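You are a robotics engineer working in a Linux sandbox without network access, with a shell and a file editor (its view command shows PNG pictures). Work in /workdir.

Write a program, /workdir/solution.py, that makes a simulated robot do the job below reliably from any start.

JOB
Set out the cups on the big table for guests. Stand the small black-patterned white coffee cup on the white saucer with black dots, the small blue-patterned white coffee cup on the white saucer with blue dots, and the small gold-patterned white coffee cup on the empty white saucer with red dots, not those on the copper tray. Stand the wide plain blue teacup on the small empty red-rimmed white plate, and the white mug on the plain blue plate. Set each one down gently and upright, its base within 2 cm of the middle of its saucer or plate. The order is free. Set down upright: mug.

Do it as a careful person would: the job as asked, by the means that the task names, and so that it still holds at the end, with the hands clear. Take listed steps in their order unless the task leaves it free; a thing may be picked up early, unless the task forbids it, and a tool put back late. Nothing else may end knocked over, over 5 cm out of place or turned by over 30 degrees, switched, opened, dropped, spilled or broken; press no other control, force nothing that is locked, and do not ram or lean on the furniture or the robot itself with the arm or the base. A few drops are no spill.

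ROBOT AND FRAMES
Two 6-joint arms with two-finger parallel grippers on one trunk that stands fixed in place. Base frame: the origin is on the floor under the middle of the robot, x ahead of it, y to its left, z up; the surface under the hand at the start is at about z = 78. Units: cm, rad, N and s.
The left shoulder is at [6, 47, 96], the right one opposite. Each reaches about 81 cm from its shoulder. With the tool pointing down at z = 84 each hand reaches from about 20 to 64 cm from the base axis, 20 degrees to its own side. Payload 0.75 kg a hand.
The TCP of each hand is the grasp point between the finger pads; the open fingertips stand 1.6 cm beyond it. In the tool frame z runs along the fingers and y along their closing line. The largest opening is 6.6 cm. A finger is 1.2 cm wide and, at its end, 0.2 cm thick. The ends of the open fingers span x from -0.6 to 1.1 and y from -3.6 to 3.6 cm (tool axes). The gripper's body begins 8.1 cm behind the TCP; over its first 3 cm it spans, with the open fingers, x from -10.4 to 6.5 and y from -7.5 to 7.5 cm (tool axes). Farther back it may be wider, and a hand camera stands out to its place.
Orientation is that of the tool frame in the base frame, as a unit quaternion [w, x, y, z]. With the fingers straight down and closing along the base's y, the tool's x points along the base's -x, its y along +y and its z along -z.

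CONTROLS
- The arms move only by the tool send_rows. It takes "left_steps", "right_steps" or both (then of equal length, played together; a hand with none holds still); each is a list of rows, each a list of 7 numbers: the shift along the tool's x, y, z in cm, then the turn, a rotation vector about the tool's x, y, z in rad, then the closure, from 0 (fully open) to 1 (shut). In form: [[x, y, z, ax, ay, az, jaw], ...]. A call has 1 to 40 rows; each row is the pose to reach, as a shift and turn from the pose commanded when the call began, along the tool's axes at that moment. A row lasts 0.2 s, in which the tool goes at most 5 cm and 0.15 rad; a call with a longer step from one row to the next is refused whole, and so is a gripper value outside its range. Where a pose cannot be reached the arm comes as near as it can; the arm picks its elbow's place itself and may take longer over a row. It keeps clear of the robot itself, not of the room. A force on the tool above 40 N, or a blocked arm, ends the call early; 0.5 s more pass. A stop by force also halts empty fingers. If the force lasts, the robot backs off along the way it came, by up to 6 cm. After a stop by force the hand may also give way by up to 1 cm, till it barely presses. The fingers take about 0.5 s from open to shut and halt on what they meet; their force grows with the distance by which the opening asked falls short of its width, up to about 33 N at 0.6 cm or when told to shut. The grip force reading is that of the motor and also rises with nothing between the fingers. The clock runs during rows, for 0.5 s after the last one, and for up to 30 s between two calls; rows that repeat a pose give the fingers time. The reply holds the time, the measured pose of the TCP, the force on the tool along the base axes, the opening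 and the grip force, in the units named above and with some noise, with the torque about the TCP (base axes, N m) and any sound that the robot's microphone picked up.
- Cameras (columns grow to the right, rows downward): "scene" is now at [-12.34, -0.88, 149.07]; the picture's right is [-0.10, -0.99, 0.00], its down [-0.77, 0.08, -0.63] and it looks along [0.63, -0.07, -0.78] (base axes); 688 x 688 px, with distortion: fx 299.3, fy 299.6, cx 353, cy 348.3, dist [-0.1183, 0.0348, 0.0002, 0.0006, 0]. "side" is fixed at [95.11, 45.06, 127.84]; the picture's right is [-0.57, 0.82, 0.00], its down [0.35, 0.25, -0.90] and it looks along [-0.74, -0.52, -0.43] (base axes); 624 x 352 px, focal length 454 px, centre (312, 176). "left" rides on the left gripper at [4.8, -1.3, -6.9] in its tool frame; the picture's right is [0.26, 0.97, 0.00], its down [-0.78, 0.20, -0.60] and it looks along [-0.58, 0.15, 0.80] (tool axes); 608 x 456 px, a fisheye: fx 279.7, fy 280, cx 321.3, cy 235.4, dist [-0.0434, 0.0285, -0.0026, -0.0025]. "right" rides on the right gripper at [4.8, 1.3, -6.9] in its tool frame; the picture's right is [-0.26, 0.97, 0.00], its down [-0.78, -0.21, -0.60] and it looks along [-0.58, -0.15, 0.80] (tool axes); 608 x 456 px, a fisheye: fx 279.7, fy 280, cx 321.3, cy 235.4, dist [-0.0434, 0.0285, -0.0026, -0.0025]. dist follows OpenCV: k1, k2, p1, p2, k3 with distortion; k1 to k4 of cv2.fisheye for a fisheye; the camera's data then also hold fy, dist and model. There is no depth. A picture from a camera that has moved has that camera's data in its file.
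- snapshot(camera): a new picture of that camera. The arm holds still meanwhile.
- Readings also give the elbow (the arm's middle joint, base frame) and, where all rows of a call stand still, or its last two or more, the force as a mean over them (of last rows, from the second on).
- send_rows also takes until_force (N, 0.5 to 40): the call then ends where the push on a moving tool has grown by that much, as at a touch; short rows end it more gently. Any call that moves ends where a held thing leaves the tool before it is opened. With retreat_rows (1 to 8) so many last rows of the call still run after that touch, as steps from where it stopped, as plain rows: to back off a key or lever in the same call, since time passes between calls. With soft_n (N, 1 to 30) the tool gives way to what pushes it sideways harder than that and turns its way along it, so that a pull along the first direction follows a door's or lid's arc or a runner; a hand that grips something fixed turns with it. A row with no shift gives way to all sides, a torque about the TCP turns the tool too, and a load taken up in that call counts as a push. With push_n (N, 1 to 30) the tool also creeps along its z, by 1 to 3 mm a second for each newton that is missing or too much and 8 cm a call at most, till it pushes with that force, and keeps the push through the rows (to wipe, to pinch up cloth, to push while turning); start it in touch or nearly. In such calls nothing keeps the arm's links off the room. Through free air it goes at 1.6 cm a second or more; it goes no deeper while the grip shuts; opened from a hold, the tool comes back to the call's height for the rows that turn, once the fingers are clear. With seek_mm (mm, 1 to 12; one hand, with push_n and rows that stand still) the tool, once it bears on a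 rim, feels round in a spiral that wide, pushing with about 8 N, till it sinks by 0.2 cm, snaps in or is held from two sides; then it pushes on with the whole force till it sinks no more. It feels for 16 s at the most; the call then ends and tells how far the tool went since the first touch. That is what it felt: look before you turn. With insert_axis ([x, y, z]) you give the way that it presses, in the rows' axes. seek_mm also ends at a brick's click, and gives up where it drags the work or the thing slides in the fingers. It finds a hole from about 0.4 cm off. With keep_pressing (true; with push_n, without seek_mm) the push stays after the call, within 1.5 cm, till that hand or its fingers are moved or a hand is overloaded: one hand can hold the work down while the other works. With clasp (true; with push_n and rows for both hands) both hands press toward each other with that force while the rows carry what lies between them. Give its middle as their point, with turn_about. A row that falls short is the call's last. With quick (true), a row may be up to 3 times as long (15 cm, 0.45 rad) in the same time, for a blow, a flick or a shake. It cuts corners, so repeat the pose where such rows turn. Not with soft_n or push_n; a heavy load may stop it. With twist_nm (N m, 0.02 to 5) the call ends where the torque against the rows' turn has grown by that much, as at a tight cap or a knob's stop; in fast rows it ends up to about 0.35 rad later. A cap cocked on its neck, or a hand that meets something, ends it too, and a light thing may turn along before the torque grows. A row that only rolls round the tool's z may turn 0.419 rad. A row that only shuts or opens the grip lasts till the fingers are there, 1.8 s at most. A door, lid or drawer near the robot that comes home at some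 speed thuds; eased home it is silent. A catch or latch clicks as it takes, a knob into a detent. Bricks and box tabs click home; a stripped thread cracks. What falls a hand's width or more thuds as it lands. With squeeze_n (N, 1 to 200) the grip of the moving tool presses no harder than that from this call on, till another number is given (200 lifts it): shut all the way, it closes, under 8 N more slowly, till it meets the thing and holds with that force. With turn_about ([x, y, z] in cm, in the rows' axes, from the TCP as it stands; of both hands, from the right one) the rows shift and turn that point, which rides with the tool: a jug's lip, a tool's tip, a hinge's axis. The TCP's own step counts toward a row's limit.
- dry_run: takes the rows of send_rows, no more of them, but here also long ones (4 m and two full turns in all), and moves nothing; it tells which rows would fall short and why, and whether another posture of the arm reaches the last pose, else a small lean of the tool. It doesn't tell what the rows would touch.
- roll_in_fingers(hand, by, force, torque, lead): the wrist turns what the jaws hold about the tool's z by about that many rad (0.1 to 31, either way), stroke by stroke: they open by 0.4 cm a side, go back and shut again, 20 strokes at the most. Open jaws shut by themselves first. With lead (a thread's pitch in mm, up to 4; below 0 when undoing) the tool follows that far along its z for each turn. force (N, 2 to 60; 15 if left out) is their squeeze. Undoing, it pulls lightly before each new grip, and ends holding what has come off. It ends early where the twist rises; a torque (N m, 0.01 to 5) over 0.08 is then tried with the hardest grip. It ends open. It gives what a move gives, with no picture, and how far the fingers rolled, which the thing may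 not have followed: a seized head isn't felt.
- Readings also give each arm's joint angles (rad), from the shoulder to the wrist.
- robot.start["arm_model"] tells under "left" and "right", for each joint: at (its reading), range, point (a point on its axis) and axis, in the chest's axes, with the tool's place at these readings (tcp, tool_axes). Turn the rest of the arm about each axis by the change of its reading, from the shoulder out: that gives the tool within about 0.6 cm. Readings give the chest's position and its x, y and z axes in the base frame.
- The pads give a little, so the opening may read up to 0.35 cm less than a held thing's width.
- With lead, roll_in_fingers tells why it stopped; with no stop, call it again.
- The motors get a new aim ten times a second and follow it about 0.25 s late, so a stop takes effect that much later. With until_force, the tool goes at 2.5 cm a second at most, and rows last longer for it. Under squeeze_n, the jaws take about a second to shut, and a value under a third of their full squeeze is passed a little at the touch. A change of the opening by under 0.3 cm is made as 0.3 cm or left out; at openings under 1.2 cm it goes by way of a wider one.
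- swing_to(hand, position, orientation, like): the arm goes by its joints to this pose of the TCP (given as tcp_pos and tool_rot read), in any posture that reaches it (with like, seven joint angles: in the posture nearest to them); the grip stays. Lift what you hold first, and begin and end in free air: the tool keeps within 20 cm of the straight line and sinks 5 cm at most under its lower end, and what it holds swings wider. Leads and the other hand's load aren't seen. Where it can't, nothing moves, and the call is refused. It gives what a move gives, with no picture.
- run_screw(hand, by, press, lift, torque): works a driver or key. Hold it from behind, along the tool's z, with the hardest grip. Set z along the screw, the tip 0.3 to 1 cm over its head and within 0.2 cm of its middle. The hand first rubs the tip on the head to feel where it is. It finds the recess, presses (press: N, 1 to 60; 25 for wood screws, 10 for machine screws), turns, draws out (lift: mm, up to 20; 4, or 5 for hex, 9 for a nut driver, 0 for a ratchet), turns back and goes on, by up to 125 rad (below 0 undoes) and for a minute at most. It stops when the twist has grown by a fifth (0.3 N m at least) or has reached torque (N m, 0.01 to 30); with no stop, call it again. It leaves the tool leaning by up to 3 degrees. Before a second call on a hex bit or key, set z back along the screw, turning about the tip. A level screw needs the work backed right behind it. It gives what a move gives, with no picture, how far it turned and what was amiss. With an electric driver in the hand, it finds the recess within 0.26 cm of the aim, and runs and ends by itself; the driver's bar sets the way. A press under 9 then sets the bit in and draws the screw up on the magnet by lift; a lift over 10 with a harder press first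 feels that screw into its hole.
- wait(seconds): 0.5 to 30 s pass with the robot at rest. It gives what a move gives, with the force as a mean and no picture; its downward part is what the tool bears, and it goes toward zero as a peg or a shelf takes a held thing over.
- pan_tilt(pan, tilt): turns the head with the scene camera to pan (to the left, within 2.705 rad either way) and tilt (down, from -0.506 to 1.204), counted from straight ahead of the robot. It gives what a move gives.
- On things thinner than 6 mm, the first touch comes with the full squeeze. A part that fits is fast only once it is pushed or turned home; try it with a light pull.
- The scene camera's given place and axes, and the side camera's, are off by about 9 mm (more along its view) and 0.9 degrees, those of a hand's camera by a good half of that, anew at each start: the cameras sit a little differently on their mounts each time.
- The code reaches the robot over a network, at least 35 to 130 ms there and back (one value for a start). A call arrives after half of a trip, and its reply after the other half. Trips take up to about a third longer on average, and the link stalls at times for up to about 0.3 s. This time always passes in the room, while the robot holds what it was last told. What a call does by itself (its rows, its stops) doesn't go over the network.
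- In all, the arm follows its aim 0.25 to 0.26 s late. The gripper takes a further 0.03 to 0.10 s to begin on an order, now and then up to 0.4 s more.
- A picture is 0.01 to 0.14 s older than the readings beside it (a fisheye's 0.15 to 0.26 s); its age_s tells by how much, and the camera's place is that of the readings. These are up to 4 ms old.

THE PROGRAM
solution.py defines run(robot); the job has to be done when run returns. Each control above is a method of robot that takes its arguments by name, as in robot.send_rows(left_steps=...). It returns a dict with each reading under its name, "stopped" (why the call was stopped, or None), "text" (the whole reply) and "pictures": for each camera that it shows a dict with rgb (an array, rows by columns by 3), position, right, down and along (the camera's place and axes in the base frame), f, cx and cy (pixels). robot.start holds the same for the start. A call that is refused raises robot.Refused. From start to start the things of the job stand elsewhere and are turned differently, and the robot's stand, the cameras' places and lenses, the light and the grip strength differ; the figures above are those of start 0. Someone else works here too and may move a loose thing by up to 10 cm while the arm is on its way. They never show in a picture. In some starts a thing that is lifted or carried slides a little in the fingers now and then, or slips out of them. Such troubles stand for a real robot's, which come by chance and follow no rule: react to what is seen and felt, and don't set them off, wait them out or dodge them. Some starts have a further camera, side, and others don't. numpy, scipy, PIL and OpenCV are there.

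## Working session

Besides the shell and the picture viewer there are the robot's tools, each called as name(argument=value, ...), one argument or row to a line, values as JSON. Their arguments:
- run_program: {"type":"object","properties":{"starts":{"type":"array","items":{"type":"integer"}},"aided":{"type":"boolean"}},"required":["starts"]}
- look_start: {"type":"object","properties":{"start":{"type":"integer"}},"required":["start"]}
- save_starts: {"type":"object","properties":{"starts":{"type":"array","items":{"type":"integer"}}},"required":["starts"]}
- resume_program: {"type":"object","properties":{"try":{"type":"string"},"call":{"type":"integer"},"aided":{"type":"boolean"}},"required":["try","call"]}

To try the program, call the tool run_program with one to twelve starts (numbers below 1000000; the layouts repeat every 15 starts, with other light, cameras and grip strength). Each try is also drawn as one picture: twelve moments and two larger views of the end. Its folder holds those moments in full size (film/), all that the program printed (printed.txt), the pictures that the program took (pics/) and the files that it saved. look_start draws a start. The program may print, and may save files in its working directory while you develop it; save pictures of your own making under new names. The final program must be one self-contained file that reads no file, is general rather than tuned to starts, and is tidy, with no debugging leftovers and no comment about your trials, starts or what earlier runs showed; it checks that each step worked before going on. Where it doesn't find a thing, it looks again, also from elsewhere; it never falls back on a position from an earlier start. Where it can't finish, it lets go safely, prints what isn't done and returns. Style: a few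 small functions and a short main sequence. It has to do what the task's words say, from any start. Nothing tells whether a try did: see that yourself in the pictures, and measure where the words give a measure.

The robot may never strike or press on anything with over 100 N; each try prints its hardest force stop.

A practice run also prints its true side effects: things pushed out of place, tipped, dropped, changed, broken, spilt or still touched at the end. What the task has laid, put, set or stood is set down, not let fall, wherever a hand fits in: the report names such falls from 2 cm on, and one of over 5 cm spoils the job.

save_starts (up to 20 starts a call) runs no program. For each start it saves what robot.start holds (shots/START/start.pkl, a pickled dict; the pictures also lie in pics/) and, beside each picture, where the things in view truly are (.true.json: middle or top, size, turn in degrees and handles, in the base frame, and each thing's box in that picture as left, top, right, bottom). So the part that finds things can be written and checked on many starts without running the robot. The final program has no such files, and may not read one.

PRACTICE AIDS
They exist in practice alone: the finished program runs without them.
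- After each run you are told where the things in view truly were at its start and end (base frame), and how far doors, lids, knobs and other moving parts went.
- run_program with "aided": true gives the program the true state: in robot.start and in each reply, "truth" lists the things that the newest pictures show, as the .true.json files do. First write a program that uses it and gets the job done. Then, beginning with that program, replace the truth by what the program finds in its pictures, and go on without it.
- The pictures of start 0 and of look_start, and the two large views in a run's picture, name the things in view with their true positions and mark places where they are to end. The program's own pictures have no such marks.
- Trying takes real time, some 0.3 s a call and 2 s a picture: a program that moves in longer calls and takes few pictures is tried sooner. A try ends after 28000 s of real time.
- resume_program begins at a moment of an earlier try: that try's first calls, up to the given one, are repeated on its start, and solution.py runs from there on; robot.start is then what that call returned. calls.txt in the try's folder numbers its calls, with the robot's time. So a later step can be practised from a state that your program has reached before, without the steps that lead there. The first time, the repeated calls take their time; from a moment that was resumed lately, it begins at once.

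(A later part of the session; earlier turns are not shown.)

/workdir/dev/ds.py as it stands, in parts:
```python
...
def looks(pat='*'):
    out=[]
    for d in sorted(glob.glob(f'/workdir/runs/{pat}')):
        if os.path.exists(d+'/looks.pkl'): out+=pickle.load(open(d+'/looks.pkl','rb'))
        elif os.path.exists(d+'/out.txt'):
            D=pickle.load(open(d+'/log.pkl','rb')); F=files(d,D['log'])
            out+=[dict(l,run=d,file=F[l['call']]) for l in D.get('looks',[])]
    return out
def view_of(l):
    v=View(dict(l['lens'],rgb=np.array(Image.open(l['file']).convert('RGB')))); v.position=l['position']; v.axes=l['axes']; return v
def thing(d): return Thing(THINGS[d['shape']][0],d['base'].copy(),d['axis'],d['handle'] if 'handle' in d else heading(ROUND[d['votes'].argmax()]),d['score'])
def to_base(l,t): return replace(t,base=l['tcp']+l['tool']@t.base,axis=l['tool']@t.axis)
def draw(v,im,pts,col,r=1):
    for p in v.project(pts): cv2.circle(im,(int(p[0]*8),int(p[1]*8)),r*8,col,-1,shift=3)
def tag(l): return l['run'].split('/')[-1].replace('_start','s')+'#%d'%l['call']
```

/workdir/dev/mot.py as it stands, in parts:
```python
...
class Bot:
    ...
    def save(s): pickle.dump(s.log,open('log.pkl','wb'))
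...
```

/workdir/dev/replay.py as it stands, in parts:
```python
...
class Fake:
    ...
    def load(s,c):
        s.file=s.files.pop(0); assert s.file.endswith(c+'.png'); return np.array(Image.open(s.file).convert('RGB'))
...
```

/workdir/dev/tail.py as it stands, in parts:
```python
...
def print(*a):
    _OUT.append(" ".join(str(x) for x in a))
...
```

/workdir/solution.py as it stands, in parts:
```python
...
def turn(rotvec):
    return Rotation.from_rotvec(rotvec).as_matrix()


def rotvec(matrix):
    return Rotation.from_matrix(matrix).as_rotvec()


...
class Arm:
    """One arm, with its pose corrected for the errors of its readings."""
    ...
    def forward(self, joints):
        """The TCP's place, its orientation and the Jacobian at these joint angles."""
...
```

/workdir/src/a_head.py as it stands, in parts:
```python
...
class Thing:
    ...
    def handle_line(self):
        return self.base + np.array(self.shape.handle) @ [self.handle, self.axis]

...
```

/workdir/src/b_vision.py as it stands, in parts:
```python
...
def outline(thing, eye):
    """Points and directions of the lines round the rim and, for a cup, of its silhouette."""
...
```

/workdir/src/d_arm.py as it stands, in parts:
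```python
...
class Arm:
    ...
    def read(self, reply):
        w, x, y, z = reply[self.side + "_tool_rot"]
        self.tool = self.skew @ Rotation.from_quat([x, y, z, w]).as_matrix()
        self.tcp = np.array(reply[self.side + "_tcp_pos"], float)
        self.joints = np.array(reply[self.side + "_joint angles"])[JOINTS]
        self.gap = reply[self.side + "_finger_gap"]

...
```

View /tmp/v.png

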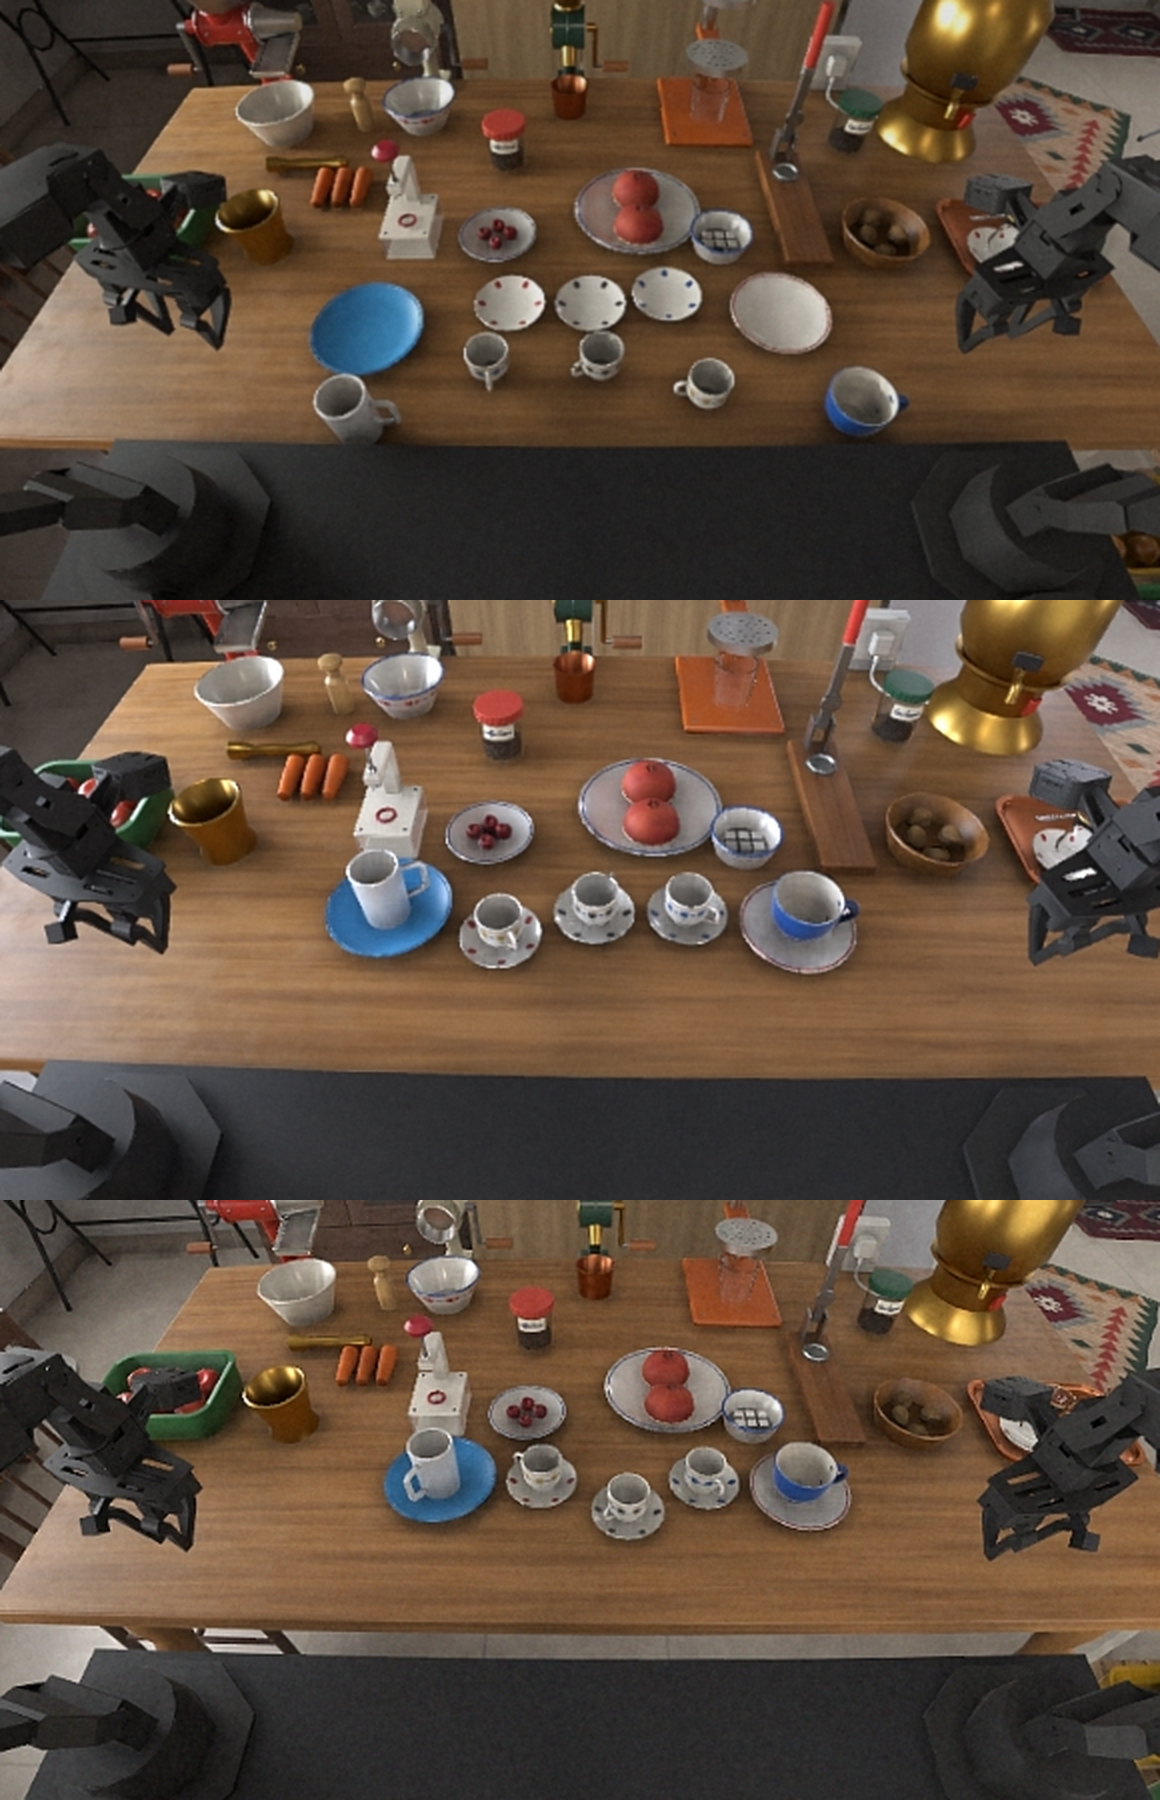

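```bash
cd /workdir && grep -v "pinch cost\|handle err\|map err" runs/010_start4/out.txt | cut -c1-200 | sed -n '5,200p' | tail -52
```

```text
   load #193 0.48 gap 0.33 slide [-0.1  -0.16 -0.06] turn 1 [43.47 32.15 82.29] tilt 2 err [ 0.15 -0.2   0.14] tilt 2/1
   load #195 0.49 gap 0.33 slide [-0.05  0.1   0.08] turn 1 [42.67 32.07 82.19] tilt 1 err [ 0.19 -0.15  0.04] tilt 1/2
   track #195 blue plate 0.67 shift [0.77 0.1  0.12] err [0.35 0.11 0.17] tilt 0/0
   set #200 mug err [ 0.26 -0.15 -0.05] tilt 0/2 true offset [0.03 0.09 0.9 ]
survey #205 missing - | scores [0.54 0.66 0.54 0.62 0.65 0.48 0.42 0.53 0.72 0.67] | set {'black cup': 0.6, 'mug': 1.0, 'teacup': 0.6}
PLAN blue cup [25.25 18.86 78.  ] left yaw -75 lean 1 -> relay [24.5  3.  78. ]
   track #207 blue cup 0.61 shift [ 0.07 -0.36 -0.06] err [ 0.3  -0.22 -0.06] tilt 0/0
   track #210 blue cup 0.54 shift [-0.11 -0.07 -0.04] err [ 0.2  -0.29 -0.1 ] tilt 0/0
   load #215 0.48 gap 0.18 slide [-0.1   0.42  0.03] turn 2 [25.74 18.48 81.99] tilt 2 err [ 0.23 -0.43 -0.11] tilt 2/1
   way [27.84 18.97 86.22] [27.84 18.97 86.43] [27.29 11.22 86.39] [26.74  3.48 86.36] [26.74  3.48 86.36] yaw -75 lean 3
   load #218 0.46 gap 0.18 slide [ 0.03 -0.    0.03] turn 0 [24.5   2.95 82.12] tilt 0 err [ 0.06 -0.46 -0.08] tilt 0/1
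   set #223 blue cup err [ 0.13 -0.52 -0.2 ] tilt 0/2 true offset [-18.57  10.79   0.1 ]
survey #228 missing - | scores [0.54 0.66 0.55 0.64 0.65 0.48 0.42 0.53 0.72 0.67] | set {'black cup': 0.6, 'mug': 1.0, 'teacup': 0.6}
PLAN blue cup [24.63  3.38 78.  ] right yaw 75 lean 10 -> dish [42.77 -7.17 78.  ]
   track #230 blue cup 0.62 shift [0.1  0.22 0.25] err [ 0.41 -0.01  0.25] tilt 0/0
   track #235 blue cup 0.49 shift [ 0.03 -0.02  0.07] err [ 0.44 -0.03  0.32] tilt 0/0
   load #241 0.49 gap 0.66 slide [-0.18 -0.43  0.23] turn 2 [25.12  3.73 82.05] tilt 2 err [0.45 0.01 0.15] tilt 2/1
   way [27.47  3.04 86.56] [27.47  3.04 86.71] [37.06 -7.23 86.74] [42.66 -9.5  86.77] [42.66 -9.5  86.77] yaw 0 lean 21
   load #244 0.40 gap 0.66 slide [-0.06  0.11  0.14] turn 1 [42.89 -6.94 82.32] tilt 0 err [ 0.44 -0.37 -0.08] tilt 0/0
   track #244 blue-dotted saucer 0.72 shift [0.33 0.11 0.1 ] err [0.1  0.24 0.1 ] tilt 0/0
   set #249 blue cup err [ 0.46 -0.31 -0.06] tilt 0/1 true offset [-0.14  0.53  0.5 ]
survey #254 missing - | scores [0.54 0.67 0.54 0.54 0.64 0.48 0.42 0.53 0.59 0.67] | set {'black cup': 0.6, 'mug': 1.0, 'teacup': 0.6, 'blue cup': 0.5}
PLAN gold cup [24.33 -7.14 78.  ] left yaw -120 lean 20 -> dish [42.86 17.09 78.  ]
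   track #256 gold cup 0.54 shift [ 0.01 -0.21  0.34] err [ 0.06 -0.3   0.34] tilt 0/0
   TRUTH moved gold cup (array([24.27, -7.05, 78.  ]), -95.0, 0) -> (array([ 27.29, -16.45,  78.  ]), -96.0, 0)
   track #260 gold cup LOST 
gold cup: it is no longer where it was
survey #265 missing - | scores [0.54 0.67 0.54 0.53 0.66 0.48 0.42 0.54 0.6  0.67] | set {'black cup': 0.6, 'mug': 1.0, 'teacup': 0.6, 'blue cup': 0.6}
PLAN gold cup [ 27.37 -16.67  78.  ] left yaw -59 lean 40 -> dish [42.85 17.09 78.  ]
   track #267 gold cup 0.53 shift [-0.19  0.02  0.51] err [-0.11 -0.2   0.51] tilt 0/0
   track #271 gold cup 0.51 shift [-0.18  0.05 -0.03] err [-0.29 -0.15  0.48] tilt 0/0
   load #277 0.53 gap 0.51 slide [-0.  0. -0.] turn 0 [ 27.07 -16.78  82.39] tilt 0 err [-0.95 -0.12  0.49] tilt 0/14
   way [ 29.42 -15.37  86.99] [ 29.42 -15.37  86.8 ] [34.13 14.23 86.8 ] [42.83 19.83 86.79] [42.83 19.83 86.79] yaw 1 lean 40
   load #280 0.24 gap 0.51 slide [0.54 0.07 1.99] turn 2 [43.59 17.33 80.37] tilt 2 err [-0.26 -0.72 -1.94] tilt 2/15
   track #280 red-dotted saucer 0.73 shift [-0.53 -0.23 -0.24] err [-0.67  0.16 -0.24] tilt 0/0
   load #282 0.29 gap 0.51 slide [-0.23  0.13  0.34] turn 3 [42.95 17.01 81.86] tilt 3 err [ 0.27 -0.58 -1.94] tilt 3/13
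   track #282 red-dotted saucer 0.74 shift [-0.02 -0.02  0.17] err [-0.7   0.14 -0.07] tilt 0/0
gold cup: it found nothing to stand on; putting it aside
   way [41.09 19.66 83.46] [41.09 19.66 86.65] [36.11 21.7  86.72] [31.13 23.74 86.79] [31.13 23.74 86.79] yaw 2 lean 40
   load #294 0.22 gap 0.48 slide [0.45 0.14 0.85] turn 4 [31.75 21.03 81.38] tilt 4 err [-0.98 -0.65 -1.23] tilt 4/17
   set #300 gold cup err [-1.07 -0.66 -1.15] tilt 0/13 true offset [-10.64   5.01   0.5 ]
survey #305 missing - | scores [0.54 0.67 0.54 0.53 0.58 0.48 0.42 0.53 0.59 0.66] | set {'black cup': 0.6, 'mug': 1.0, 'teacup': 0.6, 'blue cup': 0.5}
PLAN gold cup [32.86 22.38 78.  ] left yaw -60 lean 1 -> dish [42.88 17.08 78.  ]
   track #307 gold cup 0.65 shift [ 0.05 -0.66  0.24] err [-0.13 -0.07  0.24] tilt 0/0
   track #310 gold cup 0.58 shift [-0.07 -0.11 -0.1 ] err [-0.2  -0.18  0.14] tilt 0/0
   load #315 0.53 gap 0.54 slide [-0.03 -0.16  0.12] turn 0 [32.68 21.59 82.01] tilt 1 err [-0.23 -0.27  0.11] tilt 1/1
   way [30.15 21.39 86.35] [30.15 21.39 86.54] [35.23 19.13 86.53] [40.3  16.86 86.52] [40.3  16.86 86.52] yaw -90 lean 1
   load #318 0.54 gap 0.54 slide [ 0.1  -0.1  -0.24] turn 0 [42.79 16.95 82.46] tilt 0 err [-0.34 -0.23  0.36] tilt 0/1
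   track #318 red-dotted saucer 0.74 shift [ 0.21 -0.22  0.16] err [0.09 0.16 0.16] tilt 0/0
   set #322 gold cup err [-0.33 -0.24  0.33] tilt 0/0 true offset [0.44 0.39 0.5 ]
survey #327 missing - | scores [0.54 0.67 0.55 0.53 0.49 0.49 0.42 0.53 0.59 0.53] | set {'black cup': 0.6, 'mug': 1.0, 'teacup': 0.6, 'blue cup': 0.5, 'gold cup': 1.0}
All five cups stand on their saucers and plates.
```

```bash
cd /workdir && for s in 10 14 13 11; do echo == $s; grep -v "pinch cost\|handle err\|map err" runs/010_start$s/out.txt | cut -c1-200 | grep -B6 -A3 "met its rim\|fingertips\|no longer"; done
```

```text
== 10
mount right [0.25 0.16 0.6 ] 0.67
skew right [-0.67  0.1   1.2 ] [-0.45 -0.06  0.63] 0.49
survey #12 missing - | scores [0.6  0.73 0.64 0.64 0.62 0.69 0.59 0.7  0.7  0.7 ] | set {}
PLAN black cup [28.32 -2.21 78.  ] left yaw -30 lean 20 -> dish [42.82 -0.15 78.  ]
   track #14 black cup 0.56 shift [-0.58 -1.07  0.35] err [-0.51 -1.84  0.35] tilt 0/0
   track #19 black cup 0.47 shift [-0.15  0.08 -0.05] err [-0.66 -1.76  0.3 ] tilt 0/0
black cup: a finger met its rim
survey #25 missing - | scores [0.6  0.73 0.63 0.65 0.62 0.68 0.59 0.7  0.7  0.7 ] | set {}
PLAN black cup [28.32 -2.21 78.  ] left yaw -30 lean 20 -> dish [42.83 -0.15 78.  ]
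   track #27 black cup 0.56 shift [-0.55 -1.03  0.38] err [-0.49 -1.8   0.38] tilt 0/0
== 14
survey #36 missing - | scores [0.6  0.64 0.5  0.6  0.64 0.65 0.56 0.53 0.67 0.57] | set {'black cup': 0.2}
PLAN mug [27.66 30.05 78.  ] left yaw -105 lean 1 -> dish [42.69 31.66 78.  ]
   track #38 mug 0.59 shift [-0.06 -0.9   0.  ] err [ 0.   -0.16 -0.05] tilt 0/0
   track #41 mug 0.53 shift [-0.01  0.21 -0.06] err [-0.01  0.05 -0.11] tilt 0/0
   TRUTH moved mug (array([27.6 , 29.2 , 78.05]), -90.0, 1) -> (array([27.9 , 28.5 , 78.15]), -90.0, 12)
   TRUTH moved mug (array([27.9 , 28.5 , 78.15]), -90.0, 12) -> (array([27.6 , 29.4 , 78.05]), -90.0, 0)
mug: a finger met its rim
survey #50 missing - | scores [0.59 0.65 0.5  0.6  0.63 0.65 0.56 0.53 0.67 0.57] | set {'black cup': 0.2}
PLAN mug [27.67 30.21 78.  ] left yaw -0 lean 1 -> dish [42.68 31.7  78.  ]
   track #52 mug 0.58 shift [-0.04 -0.82 -0.06] err [ 0.04 -0.   -0.11] tilt 0/0
== 13
   set #107 blue cup err [ 1.24 -0.44 -0.67] tilt 0/2 true offset [-0.58  0.61  0.6 ]
survey #112 missing - | scores [0.56 0.66 0.55 0.55 0.63 0.56 0.4  0.54 0.53 0.7 ] | set {'black cup': 0.4, 'mug': 0.8, 'teacup': 1.1, 'blue cup': 0.3}
PLAN gold cup [25.04 -6.27 78.  ] left yaw -120 lean 10 -> dish [42.77 17.02 78.  ]
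   track #114 gold cup 0.62 shift [-0.13  0.3   0.42] err [-0.16  0.35  0.42] tilt 0/0
   track #118 gold cup 0.60 shift [0.13 0.11 0.07] err [-0.03  0.47  0.49] tilt 0/0
   load #124 0.56 gap 0.18 slide [ 0.82 -0.16  1.87] turn 3 [24.87 -5.39 80.04] tilt 3 err [-0.06  0.37  0.54] tilt 3/4
gold cup: it slid to the fingertips
survey #130 missing - | scores [0.56 0.66 0.56 0.55 0.65 0.56 0.4  0.54 0.53 0.7 ] | set {'black cup': 0.3, 'mug': 0.8, 'teacup': 1.1, 'blue cup': 0.3}
PLAN gold cup [24.77 -5.98 78.  ] left yaw -120 lean 10 -> dish [42.78 17.02 78.  ]
   track #132 gold cup 0.62 shift [-0.03  0.34  0.37] err [-0.1   0.36  0.37] tilt 0/0
== 11
   track #26 black-dotted saucer 0.74 shift [ 0.81 -0.46 -0.11] err [-0.33 -0.02 -0.11] tilt 0/0
   set #30 black cup err [-0.21 -0.41 -0.25] tilt 0/2 true offset [0.02 0.38 0.6 ]
survey #35 missing - | scores [0.58 0.71 0.46 0.63 0.65 0.8  0.61 0.59 0.73 0.73] | set {'black cup': 0.4}
PLAN mug [22.97 27.4  78.  ] left yaw -120 lean 1 -> dish [41.77 31.4  78.  ]
   TRUTH moved mug (array([23.6 , 27.4 , 78.05]), -90.0, 0) -> (array([29.47, 32.13, 78.05]), -63.0, 0)
   track #37 mug LOST 
mug: it is no longer where it was
survey #41 missing - | scores [0.56 0.71 0.45 0.63 0.65 0.68 0.61 0.6  0.73 0.74] | set {'black cup': 0.4}
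PLAN mug [28.85 32.05 78.  ] left yaw -90 lean 1 -> dish [42.01 31.42 78.  ]
   track #43 mug 0.54 shift [ 0.55 -0.43 -0.02] err [-0.07 -0.5  -0.07] tilt 0/0
```

```bash
cd /workdir && cut -c1-200 runs/010_start10/out.txt | head -34; sed -n 10,24p runs/010_start10/calls.txt | cut -c1-200; cat dev/moves.py
```

```text
survey #4 missing - | scores [0.59 0.73 0.64 0.64 0.61 0.69 0.59 0.7  0.7  0.7 ] | set {}
   map err [1.26 0.58 0.8  0.58 0.13 1.61 0.39 1.07 0.77 1.31]
mount left [0.01 0.33 0.42] 0.70
skew left [-0.55  5.03  0.77] [-1.04  0.77  0.36] 0.45
mount right [0.25 0.16 0.6 ] 0.67
skew right [-0.67  0.1   1.2 ] [-0.45 -0.06  0.63] 0.49
survey #12 missing - | scores [0.6  0.73 0.64 0.64 0.62 0.69 0.59 0.7  0.7  0.7 ] | set {}
   map err [0.46 0.85 0.77 0.33 0.83 0.85 0.64 0.24 0.1  0.55]
   pinch cost 2.6 left yaw -30 lean 20
PLAN black cup [28.32 -2.21 78.  ] left yaw -30 lean 20 -> dish [42.82 -0.15 78.  ]
   track #14 black cup 0.56 shift [-0.58 -1.07  0.35] err [-0.51 -1.84  0.35] tilt 0/0
   handle err 3 (was 3)
   pinch cost 2.9 left yaw -30 lean 20
   track #19 black cup 0.47 shift [-0.15  0.08 -0.05] err [-0.66 -1.76  0.3 ] tilt 0/0
   handle err 3 (was 3)
black cup: a finger met its rim
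survey #25 missing - | scores [0.6  0.73 0.63 0.65 0.62 0.68 0.59 0.7  0.7  0.7 ] | set {}
   map err [0.48 0.85 0.77 0.33 0.83 0.84 0.65 0.23 0.1  0.56]
   pinch cost 2.6 left yaw -30 lean 20
PLAN black cup [28.32 -2.21 78.  ] left yaw -30 lean 20 -> dish [42.83 -0.15 78.  ]
   track #27 black cup 0.56 shift [-0.55 -1.03  0.38] err [-0.49 -1.8   0.38] tilt 0/0
   handle err 3 (was 3)
   pinch cost 2.9 left yaw -30 lean 20
   track #30 black cup 0.48 shift [-0.22  0.05 -0.12] err [-0.71 -1.75  0.26] tilt 0/0
   handle err 3 (was 3)
   load #36 0.42 gap 0.63 slide [-0.1  -0.19  0.25] turn 4 [27.97 -3.38 81.85] tilt 4 err [-0.25 -1.55 -0.26] tilt 4/6
   way [26.3  -5.58 86.39] [26.3  -5.58 86.74] [33.31 -3.17 86.79] [40.33 -0.75 86.85] [40.33 -0.75 86.85] yaw -74 lean 17
   load #40 0.35 gap 0.63 slide [ 0.02 -0.09 -0.06] turn 1 [42.99 -0.04 82.41] tilt 2 err [-0.37 -1.   -0.69] tilt 2/4
   track #40 black-dotted saucer 0.73 shift [-0.44 -0.46 -0.16] err [-0.61 -0.31 -0.16] tilt 0/0
   set #45 black cup err [-0.45 -1.13 -0.69] tilt 0/2 true offset [-0.11  0.64  0.6 ]
survey #50 missing - | scores [0.6  0.73 0.5  0.64 0.63 0.69 0.59 0.59 0.7  0.7 ] | set {'black cup': 0.5}
   map err [0.47 0.84 0.19 0.35 0.81 0.86 0.64 0.36 0.09 0.56]
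   pinch cost 0.4 left yaw -105 lean 1
PLAN mug [28.53 25.67 78.  ] left yaw -105 lean 1 -> dish [42.16 26.83 78.  ]
10 32.3 s send_rows
11 33.4 s pan_tilt
12 33.5 s snapshot
13 41.7 s send_rows
14 41.8 s snapshot
15 42.9 s send_rows
16 44.5 s send_rows
17 45.5 s send_rows
18 46.5 s send_rows
19 46.6 s snapshot
20 48.3 s send_rows
21 49.7 s send_rows
22 51.9 s send_rows
23 56.7 s send_rows
24 57.8 s pan_tilt
import sys,pickle,glob
src=open('/workdir/dev/tail.py').read()
exec(open('/workdir/src/a_head.py').read()); exec(src[:src.index('class _Proxy')]); print=_print
d,name,a,b=sys.argv[1],sys.argv[2],int(sys.argv[3]),int(sys.argv[4])
L=pickle.load(open(f'/workdir/runs/{d}/log.pkl','rb'))['log']
for i,(k,kw,r) in enumerate(L,1):
    if a<=i<=b:
        T=_truth(r.get('truth')).get(name); h='left' if 'left_steps' in kw else 'right'
        if k=='send_rows': print(i,r['clock'],h,len(kw[h+'_steps']),r[h+'_tcp_pos'],'gap',r[h+'_finger_gap'],'F',r[h+'_ft_force'],T,(r['stopped'] or '')[:40])
        else: print(i,k,kw,T)
```

```bash
cd /workdir && cut -c1-200 runs/010_start14/out.txt | head -42; sed -n 36,48p runs/010_start14/calls.txt | cut -c1-200
```

```text
survey #4 missing - | scores [0.6  0.64 0.62 0.61 0.64 0.65 0.56 0.61 0.66 0.56] | set {}
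   map err [1.88 0.85 1.28 1.47 0.61 1.83 1.31 1.72 1.55 1.86]
mount left [ 0.06 -0.04 -0.07] 0.73
skew left [ 1.17 -1.9  -1.81] [0.56 1.31 0.39] 0.41
mount right [0.15 0.45 0.11] 0.56
skew right [-0.5  -0.06 -2.83] [0.63 0.7  0.48] 0.45
survey #12 missing - | scores [0.6  0.64 0.62 0.6  0.64 0.65 0.57 0.61 0.66 0.57] | set {}
   map err [0.75 0.57 0.29 0.43 0.61 0.67 0.49 0.54 0.41 0.72]
   pinch cost 2.8 left yaw -90 lean 20
PLAN black cup [27.66  1.29 78.  ] left yaw -90 lean 20 -> dish [43.33  0.13 78.  ]
   track #14 black cup 0.58 shift [ 0.04 -0.19  0.15] err [-0.15  0.03  0.15] tilt 0/0
   handle err 2 (was 2)
   pinch cost 2.8 left yaw -90 lean 20
   track #17 black cup 0.52 shift [ 0.07  0.07 -0.03] err [-0.08  0.1   0.12] tilt 0/0
   handle err 2 (was 2)
   load #23 0.41 gap 0.23 slide [ 0.13 -0.27  0.29] turn 3 [27.41  0.91 81.84] tilt 3 err [ 0.1  -0.13 -0.16] tilt 3/1
   way [24.82  1.   86.52] [24.82  1.   86.88] [32.89  0.17 86.91] [40.96 -0.65 86.94] [40.96 -0.65 86.94] yaw -75 lean 18
   load #26 0.37 gap 0.21 slide [-0.01 -0.13 -0.27] turn 1 [43.16  0.19 82.38] tilt 1 err [-0.03 -0.03  0.08] tilt 1/2
   track #26 black-dotted saucer 0.78 shift [-0.28  0.03  0.07] err [0.05 0.46 0.07] tilt 0/0
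   set #31 black cup err [-0.05 -0.06  0.09] tilt 0/1 true offset [-0.02  0.37  0.5 ]
survey #36 missing - | scores [0.6  0.64 0.5  0.6  0.64 0.65 0.56 0.53 0.67 0.57] | set {'black cup': 0.2}
   map err [0.75 0.57 0.5  0.44 0.61 0.67 0.48 0.53 0.41 0.72]
   pinch cost 0.4 left yaw -105 lean 1
PLAN mug [27.66 30.05 78.  ] left yaw -105 lean 1 -> dish [42.69 31.66 78.  ]
   track #38 mug 0.59 shift [-0.06 -0.9   0.  ] err [ 0.   -0.16 -0.05] tilt 0/0
   handle err 75 (was 0)
   pinch cost 1.2 left yaw -0 lean 1
   track #41 mug 0.53 shift [-0.01  0.21 -0.06] err [-0.01  0.05 -0.11] tilt 0/0
   handle err 0 (was 75)
   TRUTH moved mug (array([27.6 , 29.2 , 78.05]), -90.0, 1) -> (array([27.9 , 28.5 , 78.15]), -90.0, 12)
   TRUTH moved mug (array([27.9 , 28.5 , 78.15]), -90.0, 12) -> (array([27.6 , 29.4 , 78.05]), -90.0, 0)
mug: a finger met its rim
survey #50 missing - | scores [0.59 0.65 0.5  0.6  0.63 0.65 0.56 0.53 0.67 0.57] | set {'black cup': 0.2}
   map err [0.82 0.64 0.49 0.43 0.61 0.69 0.48 0.53 0.4  0.71]
   pinch cost 1.2 left yaw -0 lean 1
PLAN mug [27.67 30.21 78.  ] left yaw -0 lean 1 -> dish [42.68 31.7  78.  ]
   track #52 mug 0.58 shift [-0.04 -0.82 -0.06] err [ 0.04 -0.   -0.11] tilt 0/0
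   handle err 0 (was 75)
   pinch cost 0.4 left yaw -105 lean 1
   track #55 mug 0.57 shift [-0.01 -0.1   0.07] err [ 0.02 -0.1  -0.04] tilt 0/0
   handle err 15 (was 0)
   load #60 0.52 gap 0.44 slide [-0.02 -0.31 -0.31] turn 5 [28.14 29.57 82.59] tilt 5 err [-0.01 -0.21  0.02] tilt 5/5
36 74.2 s snapshot
37 81.7 s send_rows
38 81.8 s snapshot
39 87.0 s send_rows
40 88.4 s send_rows
41 88.5 s snapshot
42 90.2 s send_rows
43 91.8 s send_rows
44 93.2 s send_rows
45 95.0 s send_rows
46 97.4 s send_rows
47 98.5 s pan_tilt
48 98.6 s snapshot
```

```bash
cd /workdir && python3 dev/moves.py 010_start10 "black cup" 13 36 | cut -c1-220
```

```text
13 41.7 left 20 [26.94, -4.26, 90.9] gap 3.3 F [-4.8, 23.4, -2.7] (array([28.25, -1.44, 78.  ]), 80.0, 0) 
14 snapshot {'camera': 'left'} (array([28.25, -1.44, 78.  ]), 80.0, 0)
15 42.9 left 2 [26.59, -5.8, 91.0] gap 3.3 F [-5.2, 24.2, -1.9] (array([28.25, -1.44, 78.  ]), 80.0, 0) 
16 44.5 left 5 [26.64, -5.93, 86.46] gap 3.3 F [1.4, -6.2, 5.9] (array([28.25, -1.44, 78.  ]), 80.0, 0) 
17 45.5 left 2 [26.46, -5.62, 85.85] gap 3.3 F [5.5, -21.8, -2.4] (array([28.25, -1.44, 78.  ]), 80.0, 0) 
18 46.5 left 2 [26.31, -5.77, 85.98] gap 3.3 F [-1.3, 3.9, -8.5] (array([28.25, -1.44, 78.  ]), 80.0, 0) 
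19 snapshot {'camera': 'left'} (array([28.25, -1.44, 78.  ]), 80.0, 0)
20 48.3 left 5 [26.42, -5.8, 84.91] gap 3.3 F [0.0, -5.6, 6.5] (array([28.25, -1.44, 78.  ]), 80.0, 0) 
21 49.7 left 4 [26.42, -5.76, 84.85] gap 3.3 F [0.9, -3.4, 6.0] (array([28.25, -1.44, 78.  ]), 80.0, 0) 
22 51.9 left 8 [26.31, -5.41, 90.08] gap 3.3 F [0.1, -1.8, -9.1] (array([28.25, -1.44, 78.  ]), 80.0, 0) 
23 56.7 left 21 [23.11, 41.82, 99.85] gap 3.3 F [10.3, -4.6, 2.7] (array([28.25, -1.44, 78.  ]), 80.0, 0) 
24 pan_tilt {'pan': 0.0, 'tilt': 0.95} (array([28.25, -1.44, 78.  ]), 80.0, 0)
25 snapshot {'camera': 'scene'} (array([28.25, -1.44, 78.  ]), 80.0, 0)
26 65.9 left 20 [27.16, -4.25, 91.1] gap 3.3 F [-5.5, 23.4, -1.7] (array([28.25, -1.44, 78.  ]), 80.0, 0) 
27 snapshot {'camera': 'left'} (array([28.25, -1.44, 78.  ]), 80.0, 0)
28 67.2 left 2 [26.64, -5.56, 91.07] gap 3.3 F [-5.3, 24.5, -2.2] (array([28.25, -1.44, 78.  ]), 80.0, 0) 
29 68.7 left 5 [26.35, -5.82, 86.28] gap 3.3 F [0.8, -4.6, 5.4] (array([28.25, -1.44, 78.  ]), 80.0, 0) 
30 snapshot {'camera': 'left'} (array([28.25, -1.44, 78.  ]), 80.0, 0)
31 70.6 left 5 [26.22, -5.82, 84.1] gap 3.3 F [0.6, -4.9, 5.9] (array([28.25, -1.44, 78.  ]), 80.0, 0) 
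32 72.0 left 4 [26.32, -5.58, 82.67] gap 3.3 F [0.3, -4.7, 5.7] (array([28.25, -1.44, 78.  ]), 80.0, 0) 
33 73.5 left 4 [26.31, -5.57, 82.57] gap 0.65 F [-1.9, 0.2, 6.0] (array([28.15, -1.74, 78.3 ]), 80.0, 6) 
34 75.3 left 6 [26.31, -5.35, 85.61] gap 0.63 F [0.3, 1.8, -9.4] (array([28.04, -1.53, 81.4 ]), 79.0, 7) 
35 76.5 left 3 [26.3, -5.58, 86.39] gap 0.63 F [5.4, -18.7, -4.3] (array([28.04, -1.83, 82.1 ]), 79.0, 6) 
36 snapshot {'camera': 'left'} (array([28.04, -1.83, 82.1 ]), 79.0, 6)
```

```bash
cd /workdir && cat > dev/show_looks.py <<'E'
import sys
exec(open('/workdir/dev/ds.py').read())
ims=[]
for spec in sys.argv[1:]:
    run,call=spec.split('#'); l=[l for l in looks(run) if l['call']==int(call)][0]
    v=view_of(l); im=np.array(Image.open(l['file']).convert('RGB'))
    if l.get('track') and l['track'][1]:
        t=thing(l['track'][1]); draw(v,im,outline(t,v.position)[0],(0,255,0))
        if t.shape.is_cup: draw(v,im,t.handle_line(),(255,0,255),2)
    if l.get('held'):
        t=to_base(l,thing(l['held'])); draw(v,im,outline(t,v.position)[0],(255,0,0))
    cv2.putText(im,tag(l),(5,20),0,0.6,(255,255,0),2); ims.append(im)
while len(ims)%2: ims.append(ims[0]*0)
Image.fromarray(np.vstack([np.hstack(ims[i:i+2]) for i in range(0,len(ims),2)])).save('/tmp/v.png')
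E
python3 dev/show_looks.py 010_start10#14 010_start10#19 010_start14#38 010_start14#41 010_start4#277 010_start4#280
```

```text
(no output)
```

View /tmp/v.png

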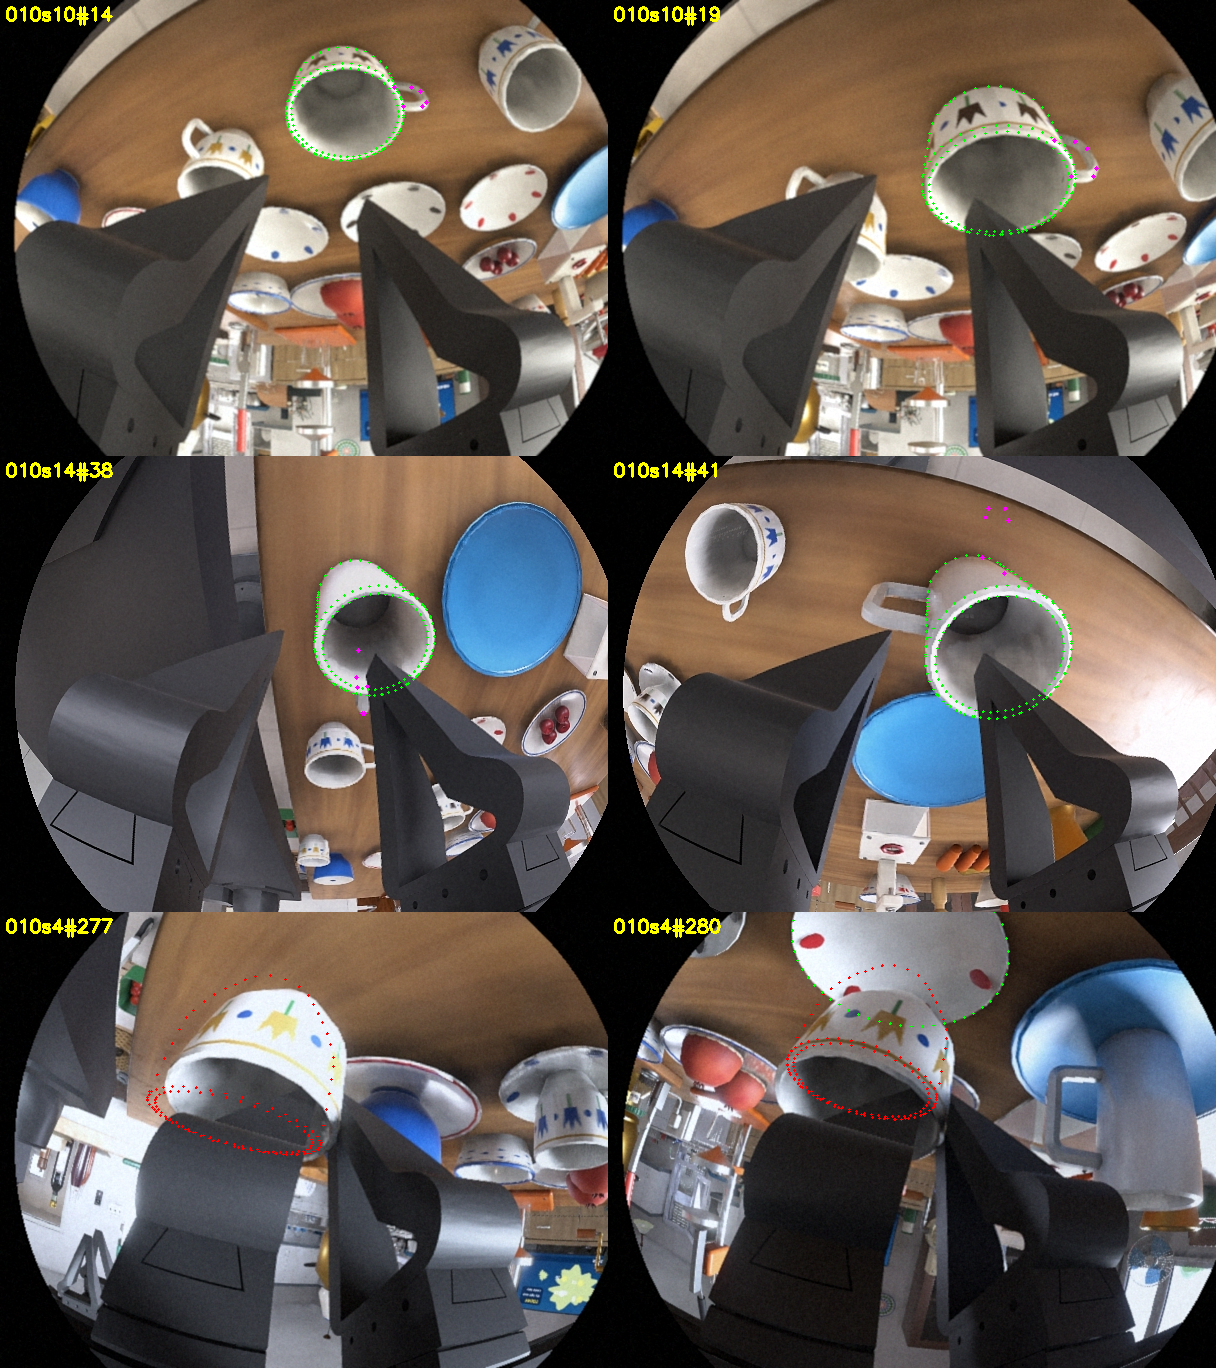

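```bash
cd /workdir && cat > dev/t_lean.py <<'E'
exec(open('/workdir/dev/ds.py').read())
import sys
rows=[]
for l in looks(sys.argv[1] if len(sys.argv)>1 else '*'):
    if l.get('held') and l['name'] in l['truth']:
        lean=np.degrees(np.arccos(-l['tool'][2,2])); t=to_base(l,thing(l['held']))
        if l['prior'] and np.allclose(l['prior']['base'],l['grasp']['base']):
            rows.append((l['held']['shape'],round(lean),l['truth'][l['name']][2],round(np.degrees(t.tilt)),round(l['gap'],2),tag(l)))
for sh in ('mug','teacup','black cup'):
    print(sh)
    R=sorted(r for r in rows if r[0]==sh)
    for lo,hi in((0,5),(5,15),(15,25),(25,35),(35,50)):
        Q=[r for r in R if lo<=r[1]<hi]
        print('  lean',lo,hi,' '.join('%d/%d'%(r[2],r[3]) for r in Q))
E
python3 dev/t_lean.py
```

```text
mug
  lean 0 5 0/1 0/2 1/0 1/1 1/2 1/2 1/2 1/2 1/3 1/3 1/28 2/1 2/2 2/3 5/3 5/5 7/7 0/1 0/2 2/1 2/2 6/4
  lean 5 15 1/3
  lean 15 25 
  lean 25 35 23/23
  lean 35 50 
teacup
  lean 0 5 
  lean 5 15 0/1 0/1 0/2 1/1 1/1 1/2 1/2 2/1 2/1 2/1 2/1 2/1 2/2 2/2 2/2 2/2 2/3 1/1
  lean 15 25 
  lean 25 35 
  lean 35 50 
black cup
  lean 0 5 1/1 1/1 1/2 2/2 2/2
  lean 5 15 7/4 0/2 1/2 1/2 2/2 4/3 5/1 5/2 5/2 5/4 5/4 7/7
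  lean 15 25 4/1 3/2 0/5 1/1 1/2 1/2 1/2 1/4 1/6 2/1 2/1 2/2 2/3 2/5 2/5 3/2 3/5 4/3 4/6 5/4 6/4 6/5 1/3 2/5 3/4
  lean 25 35 1/2 2/3 2/3 2/6 3/4 3/5 4/2 4/4 4/8 4/9 5/4 7/6 8/6 3/6
  lean 35 50 8/6 8/6 14/0 15/2 17/4 5/6 9/7
```

```bash
cd /workdir && cat > dev/t_cmd.py <<'E'
import sys,pickle,glob
exec(open('/workdir/solution.py').read()); print=_print
for d in sorted(glob.glob('/workdir/runs/010*')):
    D=pickle.load(open(d+'/log.pkl','rb'))
    class R: start=D['start']
    for side in ('left','right'):
        a=Arm(R,side); p,T=a.tcp.copy(),a.tool.copy(); E=[];TQ=[]
        for k,kw,r in D['log']:
            if k=='send_rows' and side+'_steps' in kw:
                row=np.array(kw[side+'_steps'][-1]); p=p+T@row[:3]; T=T@turn(row[3:6]); a.read(r)
                if r['stopped']: break
                J=a.forward(a.joints)[2]; e=np.linalg.solve(J,np.r_[p-a.tcp,rotvec(T@a.tool.T)])
                tq=J.T@np.r_[np.array(r[side+'_ft_force'])/100,r[side+'_torque']]
                E.append(e);TQ.append(tq)
        E=np.array(E);TQ=np.array(TQ)
        fit_=[np.polyfit(TQ[:,j],E[:,j],1) for j in range(6)]
        print(d[-11:],side,len(E),'play',np.round(1000*(np.percentile(E,85,0)-np.percentile(E,15,0))/2,1),'mid',np.round(1000*(np.percentile(E,85,0)+np.percentile(E,15,0))/2,1),'compl',np.round([1000*f[0] for f in fit_],1),'res',np.round([1000*np.std(E[:,j]-np.polyval(fit_[j],TQ[:,j])) for j in range(6)],1))
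E
python3 dev/t_cmd.py
```

```text
/010_start1 left 53 play [ 4.6 18.8  9.7  6.6  5.8  8.6] mid [ 3.  -7.6 -0.4 -8.6 -1.4  5.4] compl [-1.7 -3.1 -1.5 -6.3 -0.3 49.7] res [ 5.3 13.6  5.1  5.9  5.2  7.5]
/010_start1 right 73 play [ 2.7 16.4  8.4  7.5  5.1  5.8] mid [ 0.9 -2.9  1.3 -2.9 -4.9  3.8] compl [-1.8 -4.  -1.8 -2.9  0.1 -5.3] res [ 2.7 13.   4.2  6.7  6.1  5.4]
010_start10 left 68 play [ 2.5 20.7 11.5  6.6  8.6  5.8] mid [-0.6 -6.6  2.4  0.6 -3.6 -0.3] compl [-0.8 -4.  -2.2  1.5  0.7  3. ] res [ 2.9 14.2  7.1  6.2  7.9  5.9]
010_start10 right 35 play [ 4.  18.4  8.4  6.7  6.8  5.3] mid [ 2.1  0.2  0.1 -4.8 -0.7  5. ] compl [-1.2 -4.6 -1.9 -8.8  0.9 -9. ] res [ 3.9 14.9  4.9  6.1  6.8  5.5]
010_start11 left 76 play [ 2.8 13.7  9.4  8.4  8.1  5.7] mid [-0.3 -1.2  0.2  4.4 -0.8 -3.2] compl [ -1.7  -3.7  -1.7  -7.    0.1 -34.4] res [ 2.8 13.7  5.6  7.4  7.1  6.4]
010_start11 right 19 play [ 5.3 12.6  8.7  8.8  6.8  6. ] mid [ 1.8  4.9  0.2 -4.3 -0.7  2.8] compl [ -3.5  -2.9  -1.9 -18.4  -1.1  31.8] res [ 7.  10.3  4.1  6.5  5.8  8.4]
010_start12 left 68 play [ 3.4 19.8  7.7  7.8  6.8  7.2] mid [ 0.4 -4.2  1.2 -2.1 -2.9  2.1] compl [ -1.2  -4.9  -1.5 -13.9  -0.2  16.7] res [ 3.7 12.8  6.4  9.6  6.6 10.1]
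010_start12 right 56 play [ 3.4 17.2  8.9 10.4  7.   8.3] mid [ 0.7  1.2  0.9  0.7 -5.5  0.1] compl [ -1.6  -4.   -1.9 -10.6   0.2  17.9] res [ 4.9 13.6  4.6  8.4  6.4  8.4]
010_start13 left 75 play [ 2.3 20.3  8.3 10.1  6.1  7.3] mid [  1.6 -10.6   3.4   1.8  -3.5   1.8] compl [-0.6 -4.  -1.7 -3.8  0.4  3.4] res [ 2.7 13.7  4.1  9.3  5.8  6.7]
010_start13 right 40 play [ 3.1 17.5  8.9  9.6  7.7  8.7] mid [ 0.2 -1.1  1.1  0.9 -2.5 -2.5] compl [ 0.2 -4.8 -2.  -8.6 -0.5  4.4] res [ 4.4 12.4  5.2  8.7  7.6  7.5]
010_start14 left 66 play [ 3.6 15.1  8.5 11.9  8.8  8.6] mid [ 0.   1.2  2.8  0.6 -3.5 -1.2] compl [ -3.2  -5.1  -2.2 -12.2   0.3  -9.2] res [ 4.  12.8  5.8 10.2  7.4  8.4]
010_start14 right 38 play [ 2.2 16.4  9.6  9.   6.3  6.6] mid [ 1.2 -4.2  1.4 -0.6 -3.2  0.4] compl [ 0.5 -3.9 -1.6  0.1 -0.1 29.3] res [ 4.  12.9  5.1  7.7  6.1  6.6]
/010_start4 left 203 play [ 3.1 18.6  8.9  9.   5.3  8. ] mid [ 1.7 -4.1 -1.  -2.8 -2.6  4.2] compl [-1.6 -4.6 -2.  -4.5  0.  -7.8] res [ 3.7 11.6  4.4  8.1  5.1  7.7]
/010_start4 right 40 play [ 3.1 17.8 11.   6.8  6.   5.4] mid [ 1.   0.2 -3.5 -3.1  1.8  2. ] compl [ 0.9 -2.9 -1.9 -3.5  0.3 -0.5] res [ 5.8 12.6  4.7  6.3  6.2  7.7]
/010_start9 left 52 play [ 5.9 11.3  9.2  8.1  6.9  7.5] mid [ 3.7  6.8 -3.1 -4.4 -1.6  2.4] compl [ -2.2  -3.   -2.  -10.6   0.3 -23.5] res [ 6.1 14.6  7.4  6.5  6.6  7.9]
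/010_start9 right 57 play [ 3.6 11.7  8.6  7.8  7.2  6.6] mid [-0.6  4.   2.8  0.  -3.7 -1.6] compl [ -0.1  -3.7  -1.7 -11.7  -0.5   0.9] res [ 3.5 12.2  5.7  7.2  6.4  7.1]
```

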